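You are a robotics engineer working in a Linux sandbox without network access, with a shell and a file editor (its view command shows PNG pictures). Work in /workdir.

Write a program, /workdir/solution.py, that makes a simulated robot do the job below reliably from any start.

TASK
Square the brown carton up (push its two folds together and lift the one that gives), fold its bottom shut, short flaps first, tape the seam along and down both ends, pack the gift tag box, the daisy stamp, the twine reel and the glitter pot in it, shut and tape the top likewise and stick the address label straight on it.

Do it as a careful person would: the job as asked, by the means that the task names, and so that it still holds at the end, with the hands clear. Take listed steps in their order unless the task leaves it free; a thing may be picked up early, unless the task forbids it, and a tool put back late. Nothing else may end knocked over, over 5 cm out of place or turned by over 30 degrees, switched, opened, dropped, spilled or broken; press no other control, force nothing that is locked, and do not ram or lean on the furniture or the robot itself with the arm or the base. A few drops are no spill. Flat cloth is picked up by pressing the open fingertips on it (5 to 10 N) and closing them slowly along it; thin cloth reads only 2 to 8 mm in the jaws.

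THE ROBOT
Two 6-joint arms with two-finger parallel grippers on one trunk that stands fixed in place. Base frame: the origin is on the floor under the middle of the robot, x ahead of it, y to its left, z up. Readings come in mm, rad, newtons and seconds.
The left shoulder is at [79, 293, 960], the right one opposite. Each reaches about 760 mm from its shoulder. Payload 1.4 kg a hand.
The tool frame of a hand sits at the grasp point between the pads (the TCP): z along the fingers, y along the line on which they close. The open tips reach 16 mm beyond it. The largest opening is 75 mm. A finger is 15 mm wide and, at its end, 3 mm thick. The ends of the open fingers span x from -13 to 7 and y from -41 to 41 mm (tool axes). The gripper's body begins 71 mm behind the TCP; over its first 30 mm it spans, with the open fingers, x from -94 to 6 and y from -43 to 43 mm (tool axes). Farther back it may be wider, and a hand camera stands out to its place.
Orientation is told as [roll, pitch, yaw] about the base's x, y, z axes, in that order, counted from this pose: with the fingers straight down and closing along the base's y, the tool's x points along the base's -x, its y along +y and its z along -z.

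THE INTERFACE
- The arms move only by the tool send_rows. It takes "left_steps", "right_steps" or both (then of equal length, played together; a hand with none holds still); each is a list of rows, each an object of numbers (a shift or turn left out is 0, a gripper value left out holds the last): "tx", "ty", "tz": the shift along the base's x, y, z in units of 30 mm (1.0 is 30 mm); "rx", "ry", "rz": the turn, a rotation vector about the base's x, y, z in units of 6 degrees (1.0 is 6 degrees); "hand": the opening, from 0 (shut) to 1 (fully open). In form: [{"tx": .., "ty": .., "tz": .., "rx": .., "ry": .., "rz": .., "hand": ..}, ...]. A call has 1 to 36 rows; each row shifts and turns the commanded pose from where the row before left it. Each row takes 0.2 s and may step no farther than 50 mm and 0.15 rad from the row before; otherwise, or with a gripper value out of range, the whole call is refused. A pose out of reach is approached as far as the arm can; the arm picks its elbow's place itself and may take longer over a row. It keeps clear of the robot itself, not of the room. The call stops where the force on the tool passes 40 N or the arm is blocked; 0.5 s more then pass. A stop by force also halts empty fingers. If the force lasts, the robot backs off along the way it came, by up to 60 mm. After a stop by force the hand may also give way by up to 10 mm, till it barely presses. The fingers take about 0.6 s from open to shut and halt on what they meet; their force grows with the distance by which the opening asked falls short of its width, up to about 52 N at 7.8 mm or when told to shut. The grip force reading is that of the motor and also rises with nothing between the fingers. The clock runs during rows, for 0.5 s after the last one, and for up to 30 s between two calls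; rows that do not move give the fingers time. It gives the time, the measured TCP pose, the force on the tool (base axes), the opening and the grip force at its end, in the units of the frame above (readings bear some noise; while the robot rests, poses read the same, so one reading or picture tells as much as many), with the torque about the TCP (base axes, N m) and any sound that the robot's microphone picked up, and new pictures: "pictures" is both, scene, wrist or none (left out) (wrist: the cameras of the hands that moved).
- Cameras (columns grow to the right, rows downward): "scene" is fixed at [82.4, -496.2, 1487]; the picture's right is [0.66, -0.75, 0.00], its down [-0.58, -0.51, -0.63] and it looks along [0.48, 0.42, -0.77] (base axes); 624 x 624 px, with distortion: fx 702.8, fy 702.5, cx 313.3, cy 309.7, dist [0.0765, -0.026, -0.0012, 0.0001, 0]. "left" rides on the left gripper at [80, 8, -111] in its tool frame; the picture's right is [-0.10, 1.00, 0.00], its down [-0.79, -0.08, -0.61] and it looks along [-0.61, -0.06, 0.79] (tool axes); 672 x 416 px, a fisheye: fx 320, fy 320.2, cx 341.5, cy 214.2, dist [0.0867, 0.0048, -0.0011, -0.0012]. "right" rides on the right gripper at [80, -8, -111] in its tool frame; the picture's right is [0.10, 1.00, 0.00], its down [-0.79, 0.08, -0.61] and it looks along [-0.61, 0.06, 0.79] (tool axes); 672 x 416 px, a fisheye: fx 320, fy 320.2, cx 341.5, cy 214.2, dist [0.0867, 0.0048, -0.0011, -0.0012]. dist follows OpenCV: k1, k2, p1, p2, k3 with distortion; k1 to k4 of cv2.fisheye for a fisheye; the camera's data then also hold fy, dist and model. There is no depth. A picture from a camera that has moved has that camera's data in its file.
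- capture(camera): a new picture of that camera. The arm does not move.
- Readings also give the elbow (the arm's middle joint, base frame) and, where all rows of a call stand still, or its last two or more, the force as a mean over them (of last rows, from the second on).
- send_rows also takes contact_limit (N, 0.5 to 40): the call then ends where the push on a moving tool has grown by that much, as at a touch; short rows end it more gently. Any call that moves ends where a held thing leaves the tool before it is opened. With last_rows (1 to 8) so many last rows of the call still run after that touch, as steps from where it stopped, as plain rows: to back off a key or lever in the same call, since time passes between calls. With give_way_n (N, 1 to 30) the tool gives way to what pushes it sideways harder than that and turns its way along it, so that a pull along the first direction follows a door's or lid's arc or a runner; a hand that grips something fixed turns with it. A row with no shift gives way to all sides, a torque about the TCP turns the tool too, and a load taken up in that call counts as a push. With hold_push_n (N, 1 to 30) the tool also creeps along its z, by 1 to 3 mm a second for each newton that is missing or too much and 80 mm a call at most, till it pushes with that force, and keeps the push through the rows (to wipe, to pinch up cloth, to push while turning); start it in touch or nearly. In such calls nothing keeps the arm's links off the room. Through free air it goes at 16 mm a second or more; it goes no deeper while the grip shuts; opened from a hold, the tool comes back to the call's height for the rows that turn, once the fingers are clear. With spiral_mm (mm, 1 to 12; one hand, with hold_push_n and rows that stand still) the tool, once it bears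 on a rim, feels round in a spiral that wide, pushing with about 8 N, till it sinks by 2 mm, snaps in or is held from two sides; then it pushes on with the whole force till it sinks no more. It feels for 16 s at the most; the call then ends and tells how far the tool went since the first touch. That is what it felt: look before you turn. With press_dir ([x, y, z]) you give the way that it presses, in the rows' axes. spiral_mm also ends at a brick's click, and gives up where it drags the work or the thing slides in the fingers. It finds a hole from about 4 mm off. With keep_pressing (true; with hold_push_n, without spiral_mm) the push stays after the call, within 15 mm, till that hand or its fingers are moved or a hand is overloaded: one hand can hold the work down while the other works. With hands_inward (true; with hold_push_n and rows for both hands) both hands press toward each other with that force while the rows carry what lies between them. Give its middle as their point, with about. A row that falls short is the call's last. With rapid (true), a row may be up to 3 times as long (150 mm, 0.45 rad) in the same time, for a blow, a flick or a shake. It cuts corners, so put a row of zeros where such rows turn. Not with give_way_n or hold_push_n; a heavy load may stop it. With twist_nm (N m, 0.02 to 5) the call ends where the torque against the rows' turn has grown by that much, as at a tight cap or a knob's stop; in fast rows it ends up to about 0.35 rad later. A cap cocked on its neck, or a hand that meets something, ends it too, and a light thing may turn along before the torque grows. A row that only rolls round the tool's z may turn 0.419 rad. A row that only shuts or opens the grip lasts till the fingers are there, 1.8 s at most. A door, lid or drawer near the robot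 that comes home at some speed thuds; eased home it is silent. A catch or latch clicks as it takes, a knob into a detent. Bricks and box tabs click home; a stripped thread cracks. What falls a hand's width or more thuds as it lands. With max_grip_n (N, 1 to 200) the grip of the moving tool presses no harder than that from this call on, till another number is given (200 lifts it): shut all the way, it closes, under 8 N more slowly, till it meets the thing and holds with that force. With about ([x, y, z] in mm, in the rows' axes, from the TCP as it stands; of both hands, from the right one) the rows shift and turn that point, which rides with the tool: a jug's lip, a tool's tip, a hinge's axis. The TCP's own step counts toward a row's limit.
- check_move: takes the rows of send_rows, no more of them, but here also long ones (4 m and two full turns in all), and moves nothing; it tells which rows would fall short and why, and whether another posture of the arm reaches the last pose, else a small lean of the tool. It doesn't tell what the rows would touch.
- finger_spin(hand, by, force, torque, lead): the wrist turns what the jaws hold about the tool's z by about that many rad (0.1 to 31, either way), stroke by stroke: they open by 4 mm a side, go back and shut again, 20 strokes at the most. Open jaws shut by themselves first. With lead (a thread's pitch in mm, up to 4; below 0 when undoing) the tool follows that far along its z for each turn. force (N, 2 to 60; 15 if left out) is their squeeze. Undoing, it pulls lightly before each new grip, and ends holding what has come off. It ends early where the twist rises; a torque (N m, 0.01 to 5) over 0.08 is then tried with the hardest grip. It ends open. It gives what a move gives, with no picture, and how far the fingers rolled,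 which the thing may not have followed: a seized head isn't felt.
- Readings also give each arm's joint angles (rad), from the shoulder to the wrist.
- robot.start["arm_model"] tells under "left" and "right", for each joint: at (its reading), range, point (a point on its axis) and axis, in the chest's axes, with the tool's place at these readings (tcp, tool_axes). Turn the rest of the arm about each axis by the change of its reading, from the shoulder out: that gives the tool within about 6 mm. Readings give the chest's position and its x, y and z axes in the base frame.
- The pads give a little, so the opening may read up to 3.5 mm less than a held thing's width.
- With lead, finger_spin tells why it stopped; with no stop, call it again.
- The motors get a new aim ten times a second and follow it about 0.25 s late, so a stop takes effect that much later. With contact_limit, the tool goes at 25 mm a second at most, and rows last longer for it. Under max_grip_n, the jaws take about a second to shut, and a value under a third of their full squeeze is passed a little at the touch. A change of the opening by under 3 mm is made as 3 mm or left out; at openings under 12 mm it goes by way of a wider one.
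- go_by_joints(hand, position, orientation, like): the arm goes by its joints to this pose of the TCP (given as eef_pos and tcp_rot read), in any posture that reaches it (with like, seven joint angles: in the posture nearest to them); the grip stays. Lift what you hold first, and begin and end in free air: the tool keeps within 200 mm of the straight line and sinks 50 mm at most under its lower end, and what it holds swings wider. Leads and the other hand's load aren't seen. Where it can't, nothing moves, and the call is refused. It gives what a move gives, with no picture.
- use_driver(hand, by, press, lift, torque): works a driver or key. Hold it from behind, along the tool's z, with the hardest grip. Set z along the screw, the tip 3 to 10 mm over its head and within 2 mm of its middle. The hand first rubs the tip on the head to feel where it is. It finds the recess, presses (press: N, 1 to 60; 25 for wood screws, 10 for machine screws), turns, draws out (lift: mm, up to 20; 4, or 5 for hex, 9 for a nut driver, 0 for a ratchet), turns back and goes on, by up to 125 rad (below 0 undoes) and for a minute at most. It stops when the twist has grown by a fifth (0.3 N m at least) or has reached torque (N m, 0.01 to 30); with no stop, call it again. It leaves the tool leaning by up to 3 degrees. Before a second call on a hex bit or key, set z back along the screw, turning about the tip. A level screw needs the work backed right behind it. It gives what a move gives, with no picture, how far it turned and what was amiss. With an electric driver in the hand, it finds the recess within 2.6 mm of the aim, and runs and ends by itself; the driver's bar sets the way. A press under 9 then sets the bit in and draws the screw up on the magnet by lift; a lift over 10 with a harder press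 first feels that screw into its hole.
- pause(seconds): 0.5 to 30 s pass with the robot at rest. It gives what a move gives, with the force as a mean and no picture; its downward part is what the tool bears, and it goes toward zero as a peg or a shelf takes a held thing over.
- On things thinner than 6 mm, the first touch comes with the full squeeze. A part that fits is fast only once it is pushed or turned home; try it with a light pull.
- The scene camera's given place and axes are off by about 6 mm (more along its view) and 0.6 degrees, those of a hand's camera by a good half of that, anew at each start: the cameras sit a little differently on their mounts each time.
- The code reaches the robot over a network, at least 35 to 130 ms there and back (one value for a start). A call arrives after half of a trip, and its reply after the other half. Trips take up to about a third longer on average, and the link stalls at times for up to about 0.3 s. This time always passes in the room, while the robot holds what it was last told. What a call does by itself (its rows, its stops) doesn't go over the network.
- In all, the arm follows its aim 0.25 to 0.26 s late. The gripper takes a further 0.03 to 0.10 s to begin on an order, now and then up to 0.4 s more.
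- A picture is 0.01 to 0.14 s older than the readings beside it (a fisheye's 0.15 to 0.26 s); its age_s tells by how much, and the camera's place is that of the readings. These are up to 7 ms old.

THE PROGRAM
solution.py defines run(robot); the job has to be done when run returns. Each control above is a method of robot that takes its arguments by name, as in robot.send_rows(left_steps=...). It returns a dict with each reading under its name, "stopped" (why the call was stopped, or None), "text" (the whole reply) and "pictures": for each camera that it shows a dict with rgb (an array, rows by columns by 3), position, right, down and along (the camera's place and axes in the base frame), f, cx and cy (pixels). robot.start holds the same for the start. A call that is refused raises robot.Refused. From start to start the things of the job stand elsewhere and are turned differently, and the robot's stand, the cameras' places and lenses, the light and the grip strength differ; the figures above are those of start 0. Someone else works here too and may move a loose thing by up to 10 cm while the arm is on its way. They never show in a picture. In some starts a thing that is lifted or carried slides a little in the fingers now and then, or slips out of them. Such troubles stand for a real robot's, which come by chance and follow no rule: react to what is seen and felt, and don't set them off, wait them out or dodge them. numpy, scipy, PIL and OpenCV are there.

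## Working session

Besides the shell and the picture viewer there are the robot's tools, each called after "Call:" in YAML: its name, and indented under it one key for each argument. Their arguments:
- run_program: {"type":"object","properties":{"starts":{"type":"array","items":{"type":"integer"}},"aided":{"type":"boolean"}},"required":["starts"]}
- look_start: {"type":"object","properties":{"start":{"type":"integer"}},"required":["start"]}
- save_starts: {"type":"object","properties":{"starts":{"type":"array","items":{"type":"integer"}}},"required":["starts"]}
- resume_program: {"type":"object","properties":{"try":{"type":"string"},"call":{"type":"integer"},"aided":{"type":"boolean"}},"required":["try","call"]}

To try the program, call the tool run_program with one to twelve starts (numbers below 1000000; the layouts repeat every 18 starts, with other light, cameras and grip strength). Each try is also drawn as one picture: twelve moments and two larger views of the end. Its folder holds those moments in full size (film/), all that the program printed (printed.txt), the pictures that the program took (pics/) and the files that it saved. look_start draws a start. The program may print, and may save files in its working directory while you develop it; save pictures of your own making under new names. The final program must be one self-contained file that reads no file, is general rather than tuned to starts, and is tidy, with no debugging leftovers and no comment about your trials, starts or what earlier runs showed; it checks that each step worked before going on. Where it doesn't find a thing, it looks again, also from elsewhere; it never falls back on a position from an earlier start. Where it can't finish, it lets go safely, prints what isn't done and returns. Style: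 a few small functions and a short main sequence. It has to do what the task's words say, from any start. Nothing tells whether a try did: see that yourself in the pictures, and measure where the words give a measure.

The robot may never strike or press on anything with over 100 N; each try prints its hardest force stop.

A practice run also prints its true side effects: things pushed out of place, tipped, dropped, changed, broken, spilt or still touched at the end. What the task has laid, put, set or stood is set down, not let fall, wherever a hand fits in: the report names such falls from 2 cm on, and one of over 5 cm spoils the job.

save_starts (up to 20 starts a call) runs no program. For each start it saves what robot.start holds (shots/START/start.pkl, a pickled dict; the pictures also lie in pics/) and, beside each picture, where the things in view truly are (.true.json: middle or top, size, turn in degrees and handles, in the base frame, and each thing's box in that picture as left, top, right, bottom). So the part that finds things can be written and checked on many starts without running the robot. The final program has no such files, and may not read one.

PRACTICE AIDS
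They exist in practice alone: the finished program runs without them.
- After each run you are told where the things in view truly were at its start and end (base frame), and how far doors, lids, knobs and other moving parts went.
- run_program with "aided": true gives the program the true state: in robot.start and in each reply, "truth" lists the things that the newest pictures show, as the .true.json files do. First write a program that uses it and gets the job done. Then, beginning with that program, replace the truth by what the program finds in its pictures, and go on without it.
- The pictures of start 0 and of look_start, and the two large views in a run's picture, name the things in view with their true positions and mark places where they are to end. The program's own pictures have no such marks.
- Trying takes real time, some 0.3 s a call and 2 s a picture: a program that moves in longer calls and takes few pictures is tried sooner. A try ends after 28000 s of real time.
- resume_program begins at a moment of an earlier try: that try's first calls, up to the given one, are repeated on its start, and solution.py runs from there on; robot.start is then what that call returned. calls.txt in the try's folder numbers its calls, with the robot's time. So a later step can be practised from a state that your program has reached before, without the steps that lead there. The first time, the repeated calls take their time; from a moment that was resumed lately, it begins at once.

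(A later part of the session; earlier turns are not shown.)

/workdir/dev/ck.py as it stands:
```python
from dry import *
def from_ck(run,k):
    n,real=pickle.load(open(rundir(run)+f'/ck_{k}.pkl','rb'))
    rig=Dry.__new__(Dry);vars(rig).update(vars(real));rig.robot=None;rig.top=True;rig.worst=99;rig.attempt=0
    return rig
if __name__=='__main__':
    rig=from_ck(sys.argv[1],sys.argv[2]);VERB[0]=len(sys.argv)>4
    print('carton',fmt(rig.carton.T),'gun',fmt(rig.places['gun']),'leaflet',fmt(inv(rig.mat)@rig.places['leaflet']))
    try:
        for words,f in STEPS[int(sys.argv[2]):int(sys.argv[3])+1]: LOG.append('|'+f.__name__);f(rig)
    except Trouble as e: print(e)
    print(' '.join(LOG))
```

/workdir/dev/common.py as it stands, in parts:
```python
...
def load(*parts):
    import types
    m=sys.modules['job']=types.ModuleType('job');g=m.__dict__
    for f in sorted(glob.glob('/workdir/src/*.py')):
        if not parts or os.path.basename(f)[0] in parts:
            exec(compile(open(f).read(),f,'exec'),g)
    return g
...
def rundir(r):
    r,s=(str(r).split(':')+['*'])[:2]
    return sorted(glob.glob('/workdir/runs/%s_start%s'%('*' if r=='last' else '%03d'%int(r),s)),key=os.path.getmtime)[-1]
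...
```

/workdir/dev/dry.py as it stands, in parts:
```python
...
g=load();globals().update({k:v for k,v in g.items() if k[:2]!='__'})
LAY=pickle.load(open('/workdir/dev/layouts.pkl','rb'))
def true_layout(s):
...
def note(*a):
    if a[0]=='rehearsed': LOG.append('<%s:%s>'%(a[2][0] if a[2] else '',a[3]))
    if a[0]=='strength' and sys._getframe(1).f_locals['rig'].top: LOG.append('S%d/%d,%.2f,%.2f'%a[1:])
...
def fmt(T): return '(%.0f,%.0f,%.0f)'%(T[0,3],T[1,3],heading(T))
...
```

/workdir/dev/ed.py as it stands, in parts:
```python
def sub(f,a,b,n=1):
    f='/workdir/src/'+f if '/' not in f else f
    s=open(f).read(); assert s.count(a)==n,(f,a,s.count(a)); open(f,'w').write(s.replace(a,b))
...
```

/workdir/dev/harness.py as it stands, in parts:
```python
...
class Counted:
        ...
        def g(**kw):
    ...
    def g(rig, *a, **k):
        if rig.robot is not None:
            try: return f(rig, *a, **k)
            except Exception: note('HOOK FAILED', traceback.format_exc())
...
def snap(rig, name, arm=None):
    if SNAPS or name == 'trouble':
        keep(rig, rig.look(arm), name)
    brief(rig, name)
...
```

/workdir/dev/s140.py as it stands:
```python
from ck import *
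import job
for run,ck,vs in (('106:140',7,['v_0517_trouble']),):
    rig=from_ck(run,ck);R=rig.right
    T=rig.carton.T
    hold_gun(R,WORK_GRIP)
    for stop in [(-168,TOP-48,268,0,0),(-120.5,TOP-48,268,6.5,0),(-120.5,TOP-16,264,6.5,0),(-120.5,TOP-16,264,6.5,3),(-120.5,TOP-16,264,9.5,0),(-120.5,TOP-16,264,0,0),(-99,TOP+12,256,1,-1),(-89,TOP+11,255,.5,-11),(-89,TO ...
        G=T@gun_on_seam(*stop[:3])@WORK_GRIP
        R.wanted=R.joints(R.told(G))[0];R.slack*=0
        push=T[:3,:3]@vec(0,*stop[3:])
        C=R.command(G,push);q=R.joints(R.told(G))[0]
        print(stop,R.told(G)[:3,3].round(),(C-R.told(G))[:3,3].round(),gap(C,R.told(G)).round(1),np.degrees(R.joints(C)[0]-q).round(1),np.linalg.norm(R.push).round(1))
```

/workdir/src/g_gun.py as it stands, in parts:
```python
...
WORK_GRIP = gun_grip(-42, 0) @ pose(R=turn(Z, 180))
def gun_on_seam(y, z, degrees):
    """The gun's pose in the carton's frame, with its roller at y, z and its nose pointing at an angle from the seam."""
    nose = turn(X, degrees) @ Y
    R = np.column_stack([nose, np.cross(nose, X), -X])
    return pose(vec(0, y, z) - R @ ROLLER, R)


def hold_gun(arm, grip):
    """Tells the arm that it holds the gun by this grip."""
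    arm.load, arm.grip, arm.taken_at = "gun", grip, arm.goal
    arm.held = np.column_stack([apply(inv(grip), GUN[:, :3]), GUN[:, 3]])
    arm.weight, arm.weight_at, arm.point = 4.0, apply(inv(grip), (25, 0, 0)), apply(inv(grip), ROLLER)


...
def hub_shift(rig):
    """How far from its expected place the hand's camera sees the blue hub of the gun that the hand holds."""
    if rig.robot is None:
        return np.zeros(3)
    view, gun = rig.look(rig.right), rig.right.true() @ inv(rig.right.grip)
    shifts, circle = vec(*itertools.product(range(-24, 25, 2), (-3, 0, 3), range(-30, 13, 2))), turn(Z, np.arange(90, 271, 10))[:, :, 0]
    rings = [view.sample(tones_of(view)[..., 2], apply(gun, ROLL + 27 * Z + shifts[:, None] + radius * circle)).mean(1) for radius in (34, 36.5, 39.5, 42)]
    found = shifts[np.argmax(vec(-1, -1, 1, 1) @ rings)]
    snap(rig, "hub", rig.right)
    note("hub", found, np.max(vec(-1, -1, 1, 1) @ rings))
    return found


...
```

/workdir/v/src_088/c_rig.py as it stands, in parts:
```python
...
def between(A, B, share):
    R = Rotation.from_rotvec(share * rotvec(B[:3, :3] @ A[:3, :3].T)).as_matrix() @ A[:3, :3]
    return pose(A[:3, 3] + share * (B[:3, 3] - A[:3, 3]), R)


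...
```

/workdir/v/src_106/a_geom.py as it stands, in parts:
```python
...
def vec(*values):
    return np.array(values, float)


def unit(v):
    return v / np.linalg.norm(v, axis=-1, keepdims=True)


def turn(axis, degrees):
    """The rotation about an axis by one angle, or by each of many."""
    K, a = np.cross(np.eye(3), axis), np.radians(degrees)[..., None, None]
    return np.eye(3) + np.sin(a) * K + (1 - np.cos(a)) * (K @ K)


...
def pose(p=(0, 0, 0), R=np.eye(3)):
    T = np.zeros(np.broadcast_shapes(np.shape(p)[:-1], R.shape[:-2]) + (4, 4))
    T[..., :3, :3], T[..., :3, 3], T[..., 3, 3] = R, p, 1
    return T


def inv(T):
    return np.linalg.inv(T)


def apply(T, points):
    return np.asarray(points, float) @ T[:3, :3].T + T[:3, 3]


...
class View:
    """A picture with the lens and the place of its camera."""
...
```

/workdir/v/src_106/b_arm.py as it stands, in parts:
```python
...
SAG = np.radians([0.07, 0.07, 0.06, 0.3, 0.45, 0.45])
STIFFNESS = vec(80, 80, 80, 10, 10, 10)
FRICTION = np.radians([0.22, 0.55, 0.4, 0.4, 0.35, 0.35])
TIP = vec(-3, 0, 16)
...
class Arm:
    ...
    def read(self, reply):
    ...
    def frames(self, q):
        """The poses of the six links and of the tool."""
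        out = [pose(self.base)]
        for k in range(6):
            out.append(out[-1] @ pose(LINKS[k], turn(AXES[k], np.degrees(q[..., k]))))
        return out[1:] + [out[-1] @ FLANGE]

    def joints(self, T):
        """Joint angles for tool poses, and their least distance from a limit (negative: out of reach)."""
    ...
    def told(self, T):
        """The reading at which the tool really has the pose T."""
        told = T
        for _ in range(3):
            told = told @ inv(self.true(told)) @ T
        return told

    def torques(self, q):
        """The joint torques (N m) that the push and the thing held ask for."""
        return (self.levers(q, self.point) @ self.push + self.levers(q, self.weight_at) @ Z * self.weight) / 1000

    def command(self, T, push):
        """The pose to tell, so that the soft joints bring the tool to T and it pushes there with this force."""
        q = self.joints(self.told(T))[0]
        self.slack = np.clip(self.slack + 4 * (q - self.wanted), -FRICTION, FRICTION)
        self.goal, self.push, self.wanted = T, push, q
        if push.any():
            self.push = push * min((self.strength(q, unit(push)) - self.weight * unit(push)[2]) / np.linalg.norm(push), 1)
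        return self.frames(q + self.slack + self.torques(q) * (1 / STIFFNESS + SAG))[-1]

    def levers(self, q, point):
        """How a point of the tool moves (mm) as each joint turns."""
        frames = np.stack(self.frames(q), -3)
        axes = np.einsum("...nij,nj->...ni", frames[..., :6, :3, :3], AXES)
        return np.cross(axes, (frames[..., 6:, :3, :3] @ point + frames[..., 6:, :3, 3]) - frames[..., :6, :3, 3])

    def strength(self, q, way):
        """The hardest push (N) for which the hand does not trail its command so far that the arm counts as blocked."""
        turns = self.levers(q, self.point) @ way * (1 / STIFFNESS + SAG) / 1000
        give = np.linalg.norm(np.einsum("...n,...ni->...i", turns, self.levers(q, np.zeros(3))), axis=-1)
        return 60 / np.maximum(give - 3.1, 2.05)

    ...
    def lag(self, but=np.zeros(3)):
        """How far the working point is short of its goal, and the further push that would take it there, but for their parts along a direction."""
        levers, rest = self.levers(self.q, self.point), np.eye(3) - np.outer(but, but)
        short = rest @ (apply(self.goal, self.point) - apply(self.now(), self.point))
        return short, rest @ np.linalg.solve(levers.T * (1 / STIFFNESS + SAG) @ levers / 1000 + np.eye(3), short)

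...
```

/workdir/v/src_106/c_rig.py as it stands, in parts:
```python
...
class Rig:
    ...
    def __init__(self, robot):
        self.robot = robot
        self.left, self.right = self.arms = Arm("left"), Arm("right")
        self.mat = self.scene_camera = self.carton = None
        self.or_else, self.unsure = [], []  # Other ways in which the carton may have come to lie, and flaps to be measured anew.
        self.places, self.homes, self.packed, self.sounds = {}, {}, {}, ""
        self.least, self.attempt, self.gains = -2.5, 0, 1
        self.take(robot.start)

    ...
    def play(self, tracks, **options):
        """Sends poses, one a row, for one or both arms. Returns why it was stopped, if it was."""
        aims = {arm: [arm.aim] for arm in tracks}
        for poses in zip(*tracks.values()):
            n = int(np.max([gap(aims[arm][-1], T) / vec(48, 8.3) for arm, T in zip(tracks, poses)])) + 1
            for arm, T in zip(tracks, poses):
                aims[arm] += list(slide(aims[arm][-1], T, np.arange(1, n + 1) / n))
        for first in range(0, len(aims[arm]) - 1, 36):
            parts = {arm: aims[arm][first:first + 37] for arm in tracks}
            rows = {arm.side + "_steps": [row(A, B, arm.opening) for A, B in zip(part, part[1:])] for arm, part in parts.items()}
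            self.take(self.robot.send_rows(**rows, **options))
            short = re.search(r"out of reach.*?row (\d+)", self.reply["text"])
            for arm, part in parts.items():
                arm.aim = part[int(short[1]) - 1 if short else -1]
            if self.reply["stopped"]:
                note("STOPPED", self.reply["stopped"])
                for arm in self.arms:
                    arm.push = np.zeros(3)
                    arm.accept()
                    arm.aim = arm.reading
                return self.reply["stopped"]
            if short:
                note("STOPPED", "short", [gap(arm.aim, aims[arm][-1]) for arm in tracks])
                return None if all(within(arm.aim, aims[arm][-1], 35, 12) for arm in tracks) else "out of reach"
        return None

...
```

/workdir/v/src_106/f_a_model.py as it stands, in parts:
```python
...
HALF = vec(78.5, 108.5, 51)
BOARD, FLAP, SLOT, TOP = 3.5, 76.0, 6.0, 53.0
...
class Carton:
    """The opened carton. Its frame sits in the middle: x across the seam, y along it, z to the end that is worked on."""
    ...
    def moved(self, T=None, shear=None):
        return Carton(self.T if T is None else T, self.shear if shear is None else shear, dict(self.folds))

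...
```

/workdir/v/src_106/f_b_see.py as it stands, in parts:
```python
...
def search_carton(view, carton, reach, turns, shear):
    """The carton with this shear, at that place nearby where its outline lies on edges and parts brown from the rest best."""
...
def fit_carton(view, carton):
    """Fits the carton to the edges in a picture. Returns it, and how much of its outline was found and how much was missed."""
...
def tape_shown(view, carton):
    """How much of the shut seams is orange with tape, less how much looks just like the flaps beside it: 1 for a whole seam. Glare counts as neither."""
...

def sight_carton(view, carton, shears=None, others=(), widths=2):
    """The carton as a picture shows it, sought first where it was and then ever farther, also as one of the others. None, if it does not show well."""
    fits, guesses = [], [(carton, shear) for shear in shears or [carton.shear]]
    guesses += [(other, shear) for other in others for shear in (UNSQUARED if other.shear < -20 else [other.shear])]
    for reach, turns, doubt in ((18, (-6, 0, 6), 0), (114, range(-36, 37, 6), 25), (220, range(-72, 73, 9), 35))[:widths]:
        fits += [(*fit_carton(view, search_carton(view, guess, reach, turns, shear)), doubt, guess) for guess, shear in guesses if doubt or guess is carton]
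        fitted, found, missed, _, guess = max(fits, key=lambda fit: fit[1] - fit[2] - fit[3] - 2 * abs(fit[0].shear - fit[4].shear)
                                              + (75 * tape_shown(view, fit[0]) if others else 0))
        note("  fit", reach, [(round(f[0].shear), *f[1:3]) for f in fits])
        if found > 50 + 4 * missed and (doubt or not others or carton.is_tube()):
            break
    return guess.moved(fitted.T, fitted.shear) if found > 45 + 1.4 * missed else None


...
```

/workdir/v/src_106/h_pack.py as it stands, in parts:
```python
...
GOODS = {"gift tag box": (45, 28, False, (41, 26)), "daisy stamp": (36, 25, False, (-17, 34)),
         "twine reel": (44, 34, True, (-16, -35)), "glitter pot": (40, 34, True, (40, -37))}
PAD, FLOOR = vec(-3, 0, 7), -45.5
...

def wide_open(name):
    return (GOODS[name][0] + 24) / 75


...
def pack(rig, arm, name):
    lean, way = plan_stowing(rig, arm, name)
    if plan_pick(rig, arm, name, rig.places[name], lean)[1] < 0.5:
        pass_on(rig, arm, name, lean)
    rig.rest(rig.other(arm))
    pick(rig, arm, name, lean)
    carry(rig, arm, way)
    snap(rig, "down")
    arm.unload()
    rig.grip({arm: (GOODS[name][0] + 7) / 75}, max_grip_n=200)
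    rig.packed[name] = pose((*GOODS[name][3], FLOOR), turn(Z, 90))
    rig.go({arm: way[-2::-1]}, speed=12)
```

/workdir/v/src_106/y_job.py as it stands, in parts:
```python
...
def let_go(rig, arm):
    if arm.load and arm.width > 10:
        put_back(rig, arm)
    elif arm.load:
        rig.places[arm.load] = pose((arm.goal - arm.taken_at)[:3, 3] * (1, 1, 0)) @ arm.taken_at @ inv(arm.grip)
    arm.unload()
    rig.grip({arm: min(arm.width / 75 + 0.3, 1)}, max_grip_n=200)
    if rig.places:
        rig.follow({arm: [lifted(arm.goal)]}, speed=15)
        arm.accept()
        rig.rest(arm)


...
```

```bash
cd /workdir && python3 - <<'E'
import sys;sys.path.insert(0,'/workdir/dev')
from ed import *
sub('b_arm.py','''            self.push = push * min((self.strength(q, unit(push)) - self.weight * unit(push)[2]) / np.linalg.norm(push), 1)''',
'''            taken = self.weight * np.interp(unit(push)[2], (-1, 0, 1), (-1, 0.4, 1))
            self.push = push * np.clip((self.strength(q, unit(push)) - taken) / np.linalg.norm(push), 0, 1)''')
sub('c_rig.py','''                    arm.aim = arm.reading
''','''                    arm.aim = between(arm.reading, arm.aim, 0.5)  # Since the stop, it has sagged about half way under its load.
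''')
sub('c_rig.py','''        self.mat = self.scene_camera = self.carton = None''','''        self.mat = self.scene_camera = self.carton = self.turning_spot = None''')
sub('y_job.py','''    elif arm.load:
''','''    elif arm.load in GOODS and all(np.abs(apply(inv(rig.carton.T), arm.goal[:3, 3]))[:2] < HALF[:2] - 20):
        rig.packed[arm.load] = stowed(arm.load)
    elif arm.load:
''')
sub('h_pack.py','''    rig.packed[name] = pose((*GOODS[name][3], FLOOR), turn(Z, 90))''','''    rig.packed[name] = stowed(name)''')
sub('h_pack.py','''def wide_open(name):''','''def stowed(name):
    return pose((*GOODS[name][3], FLOOR), turn(Z, 90))


def wide_open(name):''')
sub('g_gun.py','''    found = shifts[np.argmax(vec(-1, -1, 1, 1) @ rings)]
    snap(rig, "hub", rig.right)
    note("hub", found, np.max(vec(-1, -1, 1, 1) @ rings))
    return found''','''    note("hub", shifts[np.argmax(vec(-1, -1, 1, 1) @ rings)])
    return shifts[np.argmax(vec(-1, -1, 1, 1) @ rings)]''')
E
cd dev; python3 s140.py; cat > r140.py <<'E'
from ck import *
import job
d=pickle.load(open(rundir('106:140')+'/v_0535_trouble.pkl','rb'))
v=View.__new__(View);vars(v).update(d['view']);v.rgb=cv2.imdecode(v.rgb,1)[...,::-1].copy();v.clear=cv2.imdecode(v.clear,0).astype(np.float32)/255
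c=Carton(d['carton'].T,d['carton'].shear,dict(d['carton'].folds));o=c.moved();o.folds['long',1,1]=o.folds['long',-1,1]=52
s=sight_carton(v,c,[c.shear],[o],2);print(s and (fmt(s.T),s.folds))
E
python3 r140.py; cd ..; grep -n "rig.unsure\|or_else" src/*.py | cut -c1-170; sed -n 296,301p runs/106_start139/trace.txt | cut -c1-220
```

```text
(-168, 5.0, 268, 0, 0) [ 628.    4. 1087.] [-2. -2. 50.] [50.1  8.9] [ 0.  -2.  -1.4 -5.1 -0.2 -0.6] 0.0
(-120.5, 5.0, 268, 6.5, 0) [ 587.   27. 1087.] [-42.  33.  20.] [57.6 11.7] [ 2.8 -1.7 -0.5 -0.1  6.2  8.6] 6.5
(-120.5, 37.0, 264, 6.5, 0) [ 575.   33. 1120.] [-44.  32.  23.] [59.  11.5] [ 2.8 -1.8 -0.7 -0.5  6.2  8.5] 6.5
(-120.5, 37.0, 264, 6.5, 3) [ 575.   33. 1120.] [-47.  30.  58.] [80.6 11.7] [ 2.8 -3.2 -1.8 -4.3  6.   8.4] 7.2
(-120.5, 37.0, 264, 9.5, 0) [ 575.   33. 1120.] [-53.  38.  18.] [67.4 14.4] [ 3.4 -1.8 -0.5  0.5  7.5 10.3] 7.8
(-120.5, 37.0, 264, 0, 0) [ 575.   33. 1120.] [-3. -2. 51.] [51.3  9.3] [ 0.  -1.9 -1.5 -5.4 -0.2 -0.8] 0.0
(-99, 65.0, 256, 1, -1) [ 533.   57. 1149.] [-8.  3. 36.] [37.2  6. ] [ 0.4 -1.4 -1.  -3.7  0.9  0.5] 1.4
(-89, 64.0, 255, 0.5, -11) [ 522.   63. 1147.] [ -8.   1. -77.] [77.4 14.4] [0.2 2.6 2.2 8.7 0.7 1.5] 9.7
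(-89, 64.0, 255, 0.5, -14) [ 522.   63. 1147.] [ -7.   0. -77.] [77.4 14.3] [0.2 2.6 2.2 8.7 0.6 1.4] 9.7
(120.5, 5.0, 224, -6, 0) [ 258.  214. 1052.] [ 39. -26.  38.] [60.1 12.7] [-2.6 -1.5 -0.9 -3.5 -5.8 -9.1] 6.0
(120.5, 5.0, 255, -3, 0) [ 340.  168. 1089.] [ 20. -15.  54.] [59.3 11.5] [-1.3 -1.7 -1.5 -6.  -2.9 -5.3] 3.0
None
src/c_rig.py:21:        self.or_else, self.unsure = [], []  # Other ways in which the carton may have come to lie, and flaps to be measured anew.
src/f_b_see.py:141:        seen = sight_carton(view, rig.carton, shears or [rig.carton.shear + more for more in (0, -15, 15)[:1 + 2 * aside]], rig.or_else, 2 + aside)
src/f_b_see.py:142:        if seen and (aside or view.sample(view.clear, apply(seen.T, HALF * vec(*itertools.product((-1, 0, 1), repeat=3)))[None]).mean() > 0.6 + 0.2 * b
src/f_b_see.py:145:    for kind, side in rig.unsure:
src/f_b_see.py:147:    rig.or_else, rig.unsure = [], []
src/f_c_fold.py:109:    rig.or_else, carton.T = [carton.moved()], goal
src/f_c_fold.py:234:        rig.unsure = []
src/f_c_fold.py:281:    rig.unsure = []
src/f_c_fold.py:335:    rig.or_else = [carton, rig.carton.moved(on_bottom(spot))]
src/g_gun.py:148:    rig.or_else, carton.folds = [carton.moved()], shut.folds
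src/g_gun.py:201:    rig.or_else = []
296 t=674.0 send_rows [('right_steps', 1)] fold_longs/ready_gun/swing_gun/take_gun/reach_for/travel stopped=None R [677.3, -141.3, 868.7] F[-5.5, -1.3, 0.5] w59.7 
297 t=674.0 capture [('camera', 'scene')] fold_longs/ready_gun/swing_gun/take_gun/reach_for/find/look stopped=None  
298 t=676.8 send_rows [('right_steps', 7)] fold_longs/ready_gun/swing_gun/take_gun/move stopped=None R [725.4, -118.9, 784.6] F[-12.7, -3.8, 2.9] w59.7 
299 t=681.0 send_rows [('right_steps', 7), ('max_grip_n', 14)] fold_longs/ready_gun/swing_gun/take_gun/grip stopped=None R [725.0, -115.5, 785.2] F[-1.2, -0.4, 1.4] w29.3 
300 t=683.6 send_rows [('right_steps', 12)] fold_longs/ready_gun/swing_gun stopped=stopped in row 5 (right hand): the held thing left the tool; the commanded pose is now the measured one R [707.8, -135.3, 769.6] F[-1.7, 
301 t=683.6 capture [('camera', 'scene')] troubled/snap/look stopped=None  
```

```bash
cd /workdir && python3 - <<'E'
import sys;sys.path.insert(0,'/workdir/dev')
from ed import *
sub('b_arm.py','''            taken = self.weight * np.interp(unit(push)[2], (-1, 0, 1), (-1, 0.4, 1))
            self.push = push * np.clip((self.strength(q, unit(push)) - taken) / np.linalg.norm(push), 0, 1)
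        return self.frames(q + self.slack + self.torques(q) * (1 / STIFFNESS + SAG))[-1]''',
'''            self.push = push * min((self.strength(q, unit(push)) - self.weight * unit(push)[2]) / np.linalg.norm(push), 1)
        # Sag and push together must not leave a laden hand so far behind its command that it counts as blocked.
        while self.weight and push[2] > -2 and np.linalg.norm(self.push) > 2 and np.linalg.norm(self.torques(q) * GIVE @ self.levers(q, np.zeros(3))) > 69:
            self.push = 0.96 * self.push
        return self.frames(q + self.slack + self.torques(q) * GIVE)[-1]''')
sub('b_arm.py','''STIFFNESS = vec(80, 80, 80, 10, 10, 10)
''','''GIVE = 1 / vec(80, 80, 80, 10, 10, 10) + SAG  # Of each joint and link, in rad for each N m.
''')
sub('b_arm.py','''@ way * (1 / STIFFNESS + SAG) / 1000''','''@ way * GIVE / 1000''')
sub('b_arm.py','''levers.T * (1 / STIFFNESS + SAG) @ levers''','''levers.T * GIVE @ levers''')
E
grep -n STIFFNESS src/*.py dev/harness.py; cd dev; python3 s140.py; cat >> r140.py <<'E'
g['note']=print
for sh in (-6,-2,2):
  for a in (46,52,58):
    o.folds['long',1,1]=o.folds['long',-1,1]=a
    f=fit_carton(v,search_carton(v,o,18,(-6,0,6),sh));print(sh,a,fmt(f[0].T),round(f[0].shear),f[1:],tape_shown(v,f[0]))
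s=sight_carton(v,c,[c.shear],[o],2)
E
python3 r140.py
```

```text
(-168, 5.0, 268, 0, 0) [ 628.    4. 1087.] [-2. -2. 50.] [50.1  8.9] [ 0.  -2.  -1.4 -5.1 -0.2 -0.6] 0.0
(-120.5, 5.0, 268, 6.5, 0) [ 587.   27. 1087.] [-42.  33.  20.] [57.6 11.7] [ 2.8 -1.7 -0.5 -0.1  6.2  8.6] 6.5
(-120.5, 37.0, 264, 6.5, 0) [ 575.   33. 1120.] [-44.  32.  23.] [59.  11.5] [ 2.8 -1.8 -0.7 -0.5  6.2  8.5] 6.5
(-120.5, 37.0, 264, 6.5, 3) [ 575.   33. 1120.] [-33.  21.  56.] [68.3  9.4] [ 2.  -2.8 -1.7 -4.7  4.1  5.6] 5.0
(-120.5, 37.0, 264, 9.5, 0) [ 575.   33. 1120.] [-52.  38.  19.] [66.5 14.1] [ 3.3 -1.8 -0.5  0.4  7.4 10.1] 7.7
(-120.5, 37.0, 264, 0, 0) [ 575.   33. 1120.] [-3. -2. 51.] [51.3  9.3] [ 0.  -1.9 -1.5 -5.4 -0.2 -0.8] 0.0
(-99, 65.0, 256, 1, -1) [ 533.   57. 1149.] [-8.  3. 36.] [37.2  6. ] [ 0.4 -1.4 -1.  -3.7  0.9  0.5] 1.4
(-89, 64.0, 255, 0.5, -11) [ 522.   63. 1147.] [ -8.   1. -77.] [77.4 14.4] [0.2 2.6 2.2 8.7 0.7 1.5] 9.7
(-89, 64.0, 255, 0.5, -14) [ 522.   63. 1147.] [ -7.   0. -77.] [77.4 14.3] [0.2 2.6 2.2 8.7 0.6 1.4] 9.7
(120.5, 5.0, 224, -6, 0) [ 258.  214. 1052.] [ 39. -26.  38.] [60.1 12.7] [-2.6 -1.5 -0.9 -3.5 -5.8 -9.1] 6.0
(120.5, 5.0, 255, -3, 0) [ 340.  168. 1089.] [ 20. -15.  54.] [59.3 11.5] [-1.3 -1.7 -1.5 -6.  -2.9 -5.3] 3.0
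None
-6 46 (462,88,59) -2 (np.int64(165), np.int64(91)) 0.0
-6 52 (462,88,59) -2 (np.int64(163), np.int64(92)) 0.0
-6 58 (462,88,59) -2 (np.int64(166), np.int64(90)) 0.0
-2 46 (462,88,59) -2 (np.int64(166), np.int64(90)) 0.0
-2 52 (462,88,59) -2 (np.int64(167), np.int64(89)) 0.0
-2 58 (462,88,59) -2 (np.int64(163), np.int64(93)) 0.0
2 46 (463,88,59) 0 (np.int64(178), np.int64(79)) 0.0
2 52 (463,88,59) 0 (np.int64(171), np.int64(85)) 0.0
2 58 (463,88,59) -1 (np.int64(161), np.int64(95)) 0.0
  fit 18 [(-2, np.int64(137), np.int64(94))]
  fit 114 [(-2, np.int64(137), np.int64(94)), (-2, np.int64(137), np.int64(94)), (-1, np.int64(165), np.int64(91))]
```

```bash
cd /workdir && python3 - <<'E'
import sys;sys.path.insert(0,'/workdir/dev')
from ed import *
sub('f_b_see.py','''def sight_carton(view, carton, shears=None, others=(), widths=2):''','''def sight_carton(view, carton, shears=None, others=(), widths=2, strictness=1.4):''')
sub('f_b_see.py','''if found > 45 + 1.4 * missed else None''','''if found > 45 + strictness * missed else None''')
sub('f_b_see.py','''        seen = sight_carton(view, rig.carton, shears or [rig.carton.shear + more for more in (0, -15, 15)[:1 + 2 * aside]], rig.or_else, 2 + aside)''',
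'''        tried = shears or [rig.carton.shear + more for more in (0, -15, 15)[:1 + 2 * aside]]
        seen = sight_carton(view, rig.carton, tried, rig.or_else, 2 + aside, 1.4 - 0.15 * rig.attempt * aside)''')
E
cd dev; cat > gaps.py <<'E'
from ck import *
import re,job
end, top, low = HALF[1] + 12, TOP + 11, TOP - 48
S=[(-end, low, 268),(-end, low, 268),(-end,TOP-16,264),(-end,TOP-14,264),(-end-2,TOP+5,260),(-end+8,top+3,258),(-99,top+1,256),(-91,top,255),(-89,top,255)]+[(y,top,243-y/8) for y in (-55,-10,35,80)]+[(96,top,230),(104,top,229),(end+3,top-3,228),(end+4,TOP-14,226),(end,TOP-16,225),(end,low,224),(end,low,240),(end,low,255),(end+30,low+10,255)]
for s in (127,128,131,132,135,138,139,141):
  L=open(rundir(f'106:{s}')+'/log.txt').read()
  for ck,name in ((7,'tape the bottom'),(12,'tape the top')):
    rig=from_ck(f'106:{s}',ck);R=rig.right;hold_gun(R,WORK_GRIP)
    part=L.split('===== '+name)[1].split('=====')[0].split('hub [')[-1]
    P=[np.array(m.split(),float) for m in re.findall(r' r \[[^\]]*\] \[([^\]]*)\]',part)]
    out=[]
    for st,p in zip(S,P):
        q=R.joints(R.told(rig.carton.T@gun_on_seam(*st)@WORK_GRIP))[0];R.push=p
        gp=np.linalg.norm(R.torques(q)*GIVE@R.levers(q,np.zeros(3)));out.append('%3.0f%s'%(gp,'*' if gp>69 and p[2]>-2 else ' '))
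    print(s,ck,len(P),''.join(out))
E
python3 gaps.py
```

```text
127 7 22  33  43  41  34  37  38  23   4  72  80  81  83  84  49  31  31  29  41  35  42  38  43 
127 12 20  33  43  43  37  36  37  26   2  64  77  80  82  80  47  27  35  31  40  41  39 
128 7 22  31  45  46  36  38  34  25   1  64  76  80  78  79  50  35  35  28  41  33  45  45  38 
128 12 22  33  43  42  42  36  38  33  14  39  72  77  79  71  47  38  36  35  42  37  48  46  42 
131 7 22  47  66  78* 53  54  51  36   5  75  74  74  76  79  67  28  53  37  52  43  67  61  53 
131 12 22  60  67  68  65  65  68  58  27  66  79  79  79  81  61  36  47  45  59  49  70* 65  63 
132 7 22  31  43  46  38  37  36  25   3  66  80  81  82  84  51  28  32  28  39  35  44  46  37 
132 12 22  33  43  43  38  36  36  18  12  81  81  81  82  88  53  17  32  28  43  39  44  44  42 
135 7 22  36  43  46  43  39  39  29   3  65  81  80  80  75  46  34  32  31  37  33  45  47  43 
135 12 22  38  45  45  38  41  40  27   2  74  83  80  80  80  52  25  36  34  43  39  48  50  43 
138 7 22  40  49  53  46  43  43  34   4  70  82  81  79  79  56  23  39  34  53  43  55  51  46 
138 12 22  39  46  44  44  42  41  30   8  59  80  82  79  81  53  23  40  32  50  44  54  55  43 
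139 7 22  51  57  63  59  55  56  44  11  72  79  78  79  81  66  46  57  44  49  42  65  59  50 
139 12 22  45  50  53  46  45  47  33   3  77  80  77  77  78  68  31  42  37  55  47  63  57  42 
141 7 22  36  42  43  41  40  38  27   3  71  81  80  79  75  47  33  31  30  39  35  40  29  43 
141 12 22  37  45  44  39  40  41  29   2  71  82  80  80  81  52  26  37  33  45  40  49  49  43 
```

```bash
cd /workdir && cat dev/x.py && ./build.sh dev/x.py && python3 -m py_compile solution.py && wc -l solution.py && cat build.sh
```

```text
STOP=99; MOST_TROUBLES=6
2490 solution.py
#!/bin/bash
# usage: build.sh experiment [checkpoint file]
cd /workdir; cat src/[a-y]*.py dev/harness.py $1 > solution.py
if [ -n "$2" ]; then echo "CK = '$(base64 -w0 $2)'" >> solution.py; grep "CHECKPOINT $(basename $2 .pkl | cut -c4-) " $(dirname $2)/log.txt; else echo "CK = ''" >> solution.py; fi
python3 -m py_compile solution.py
```

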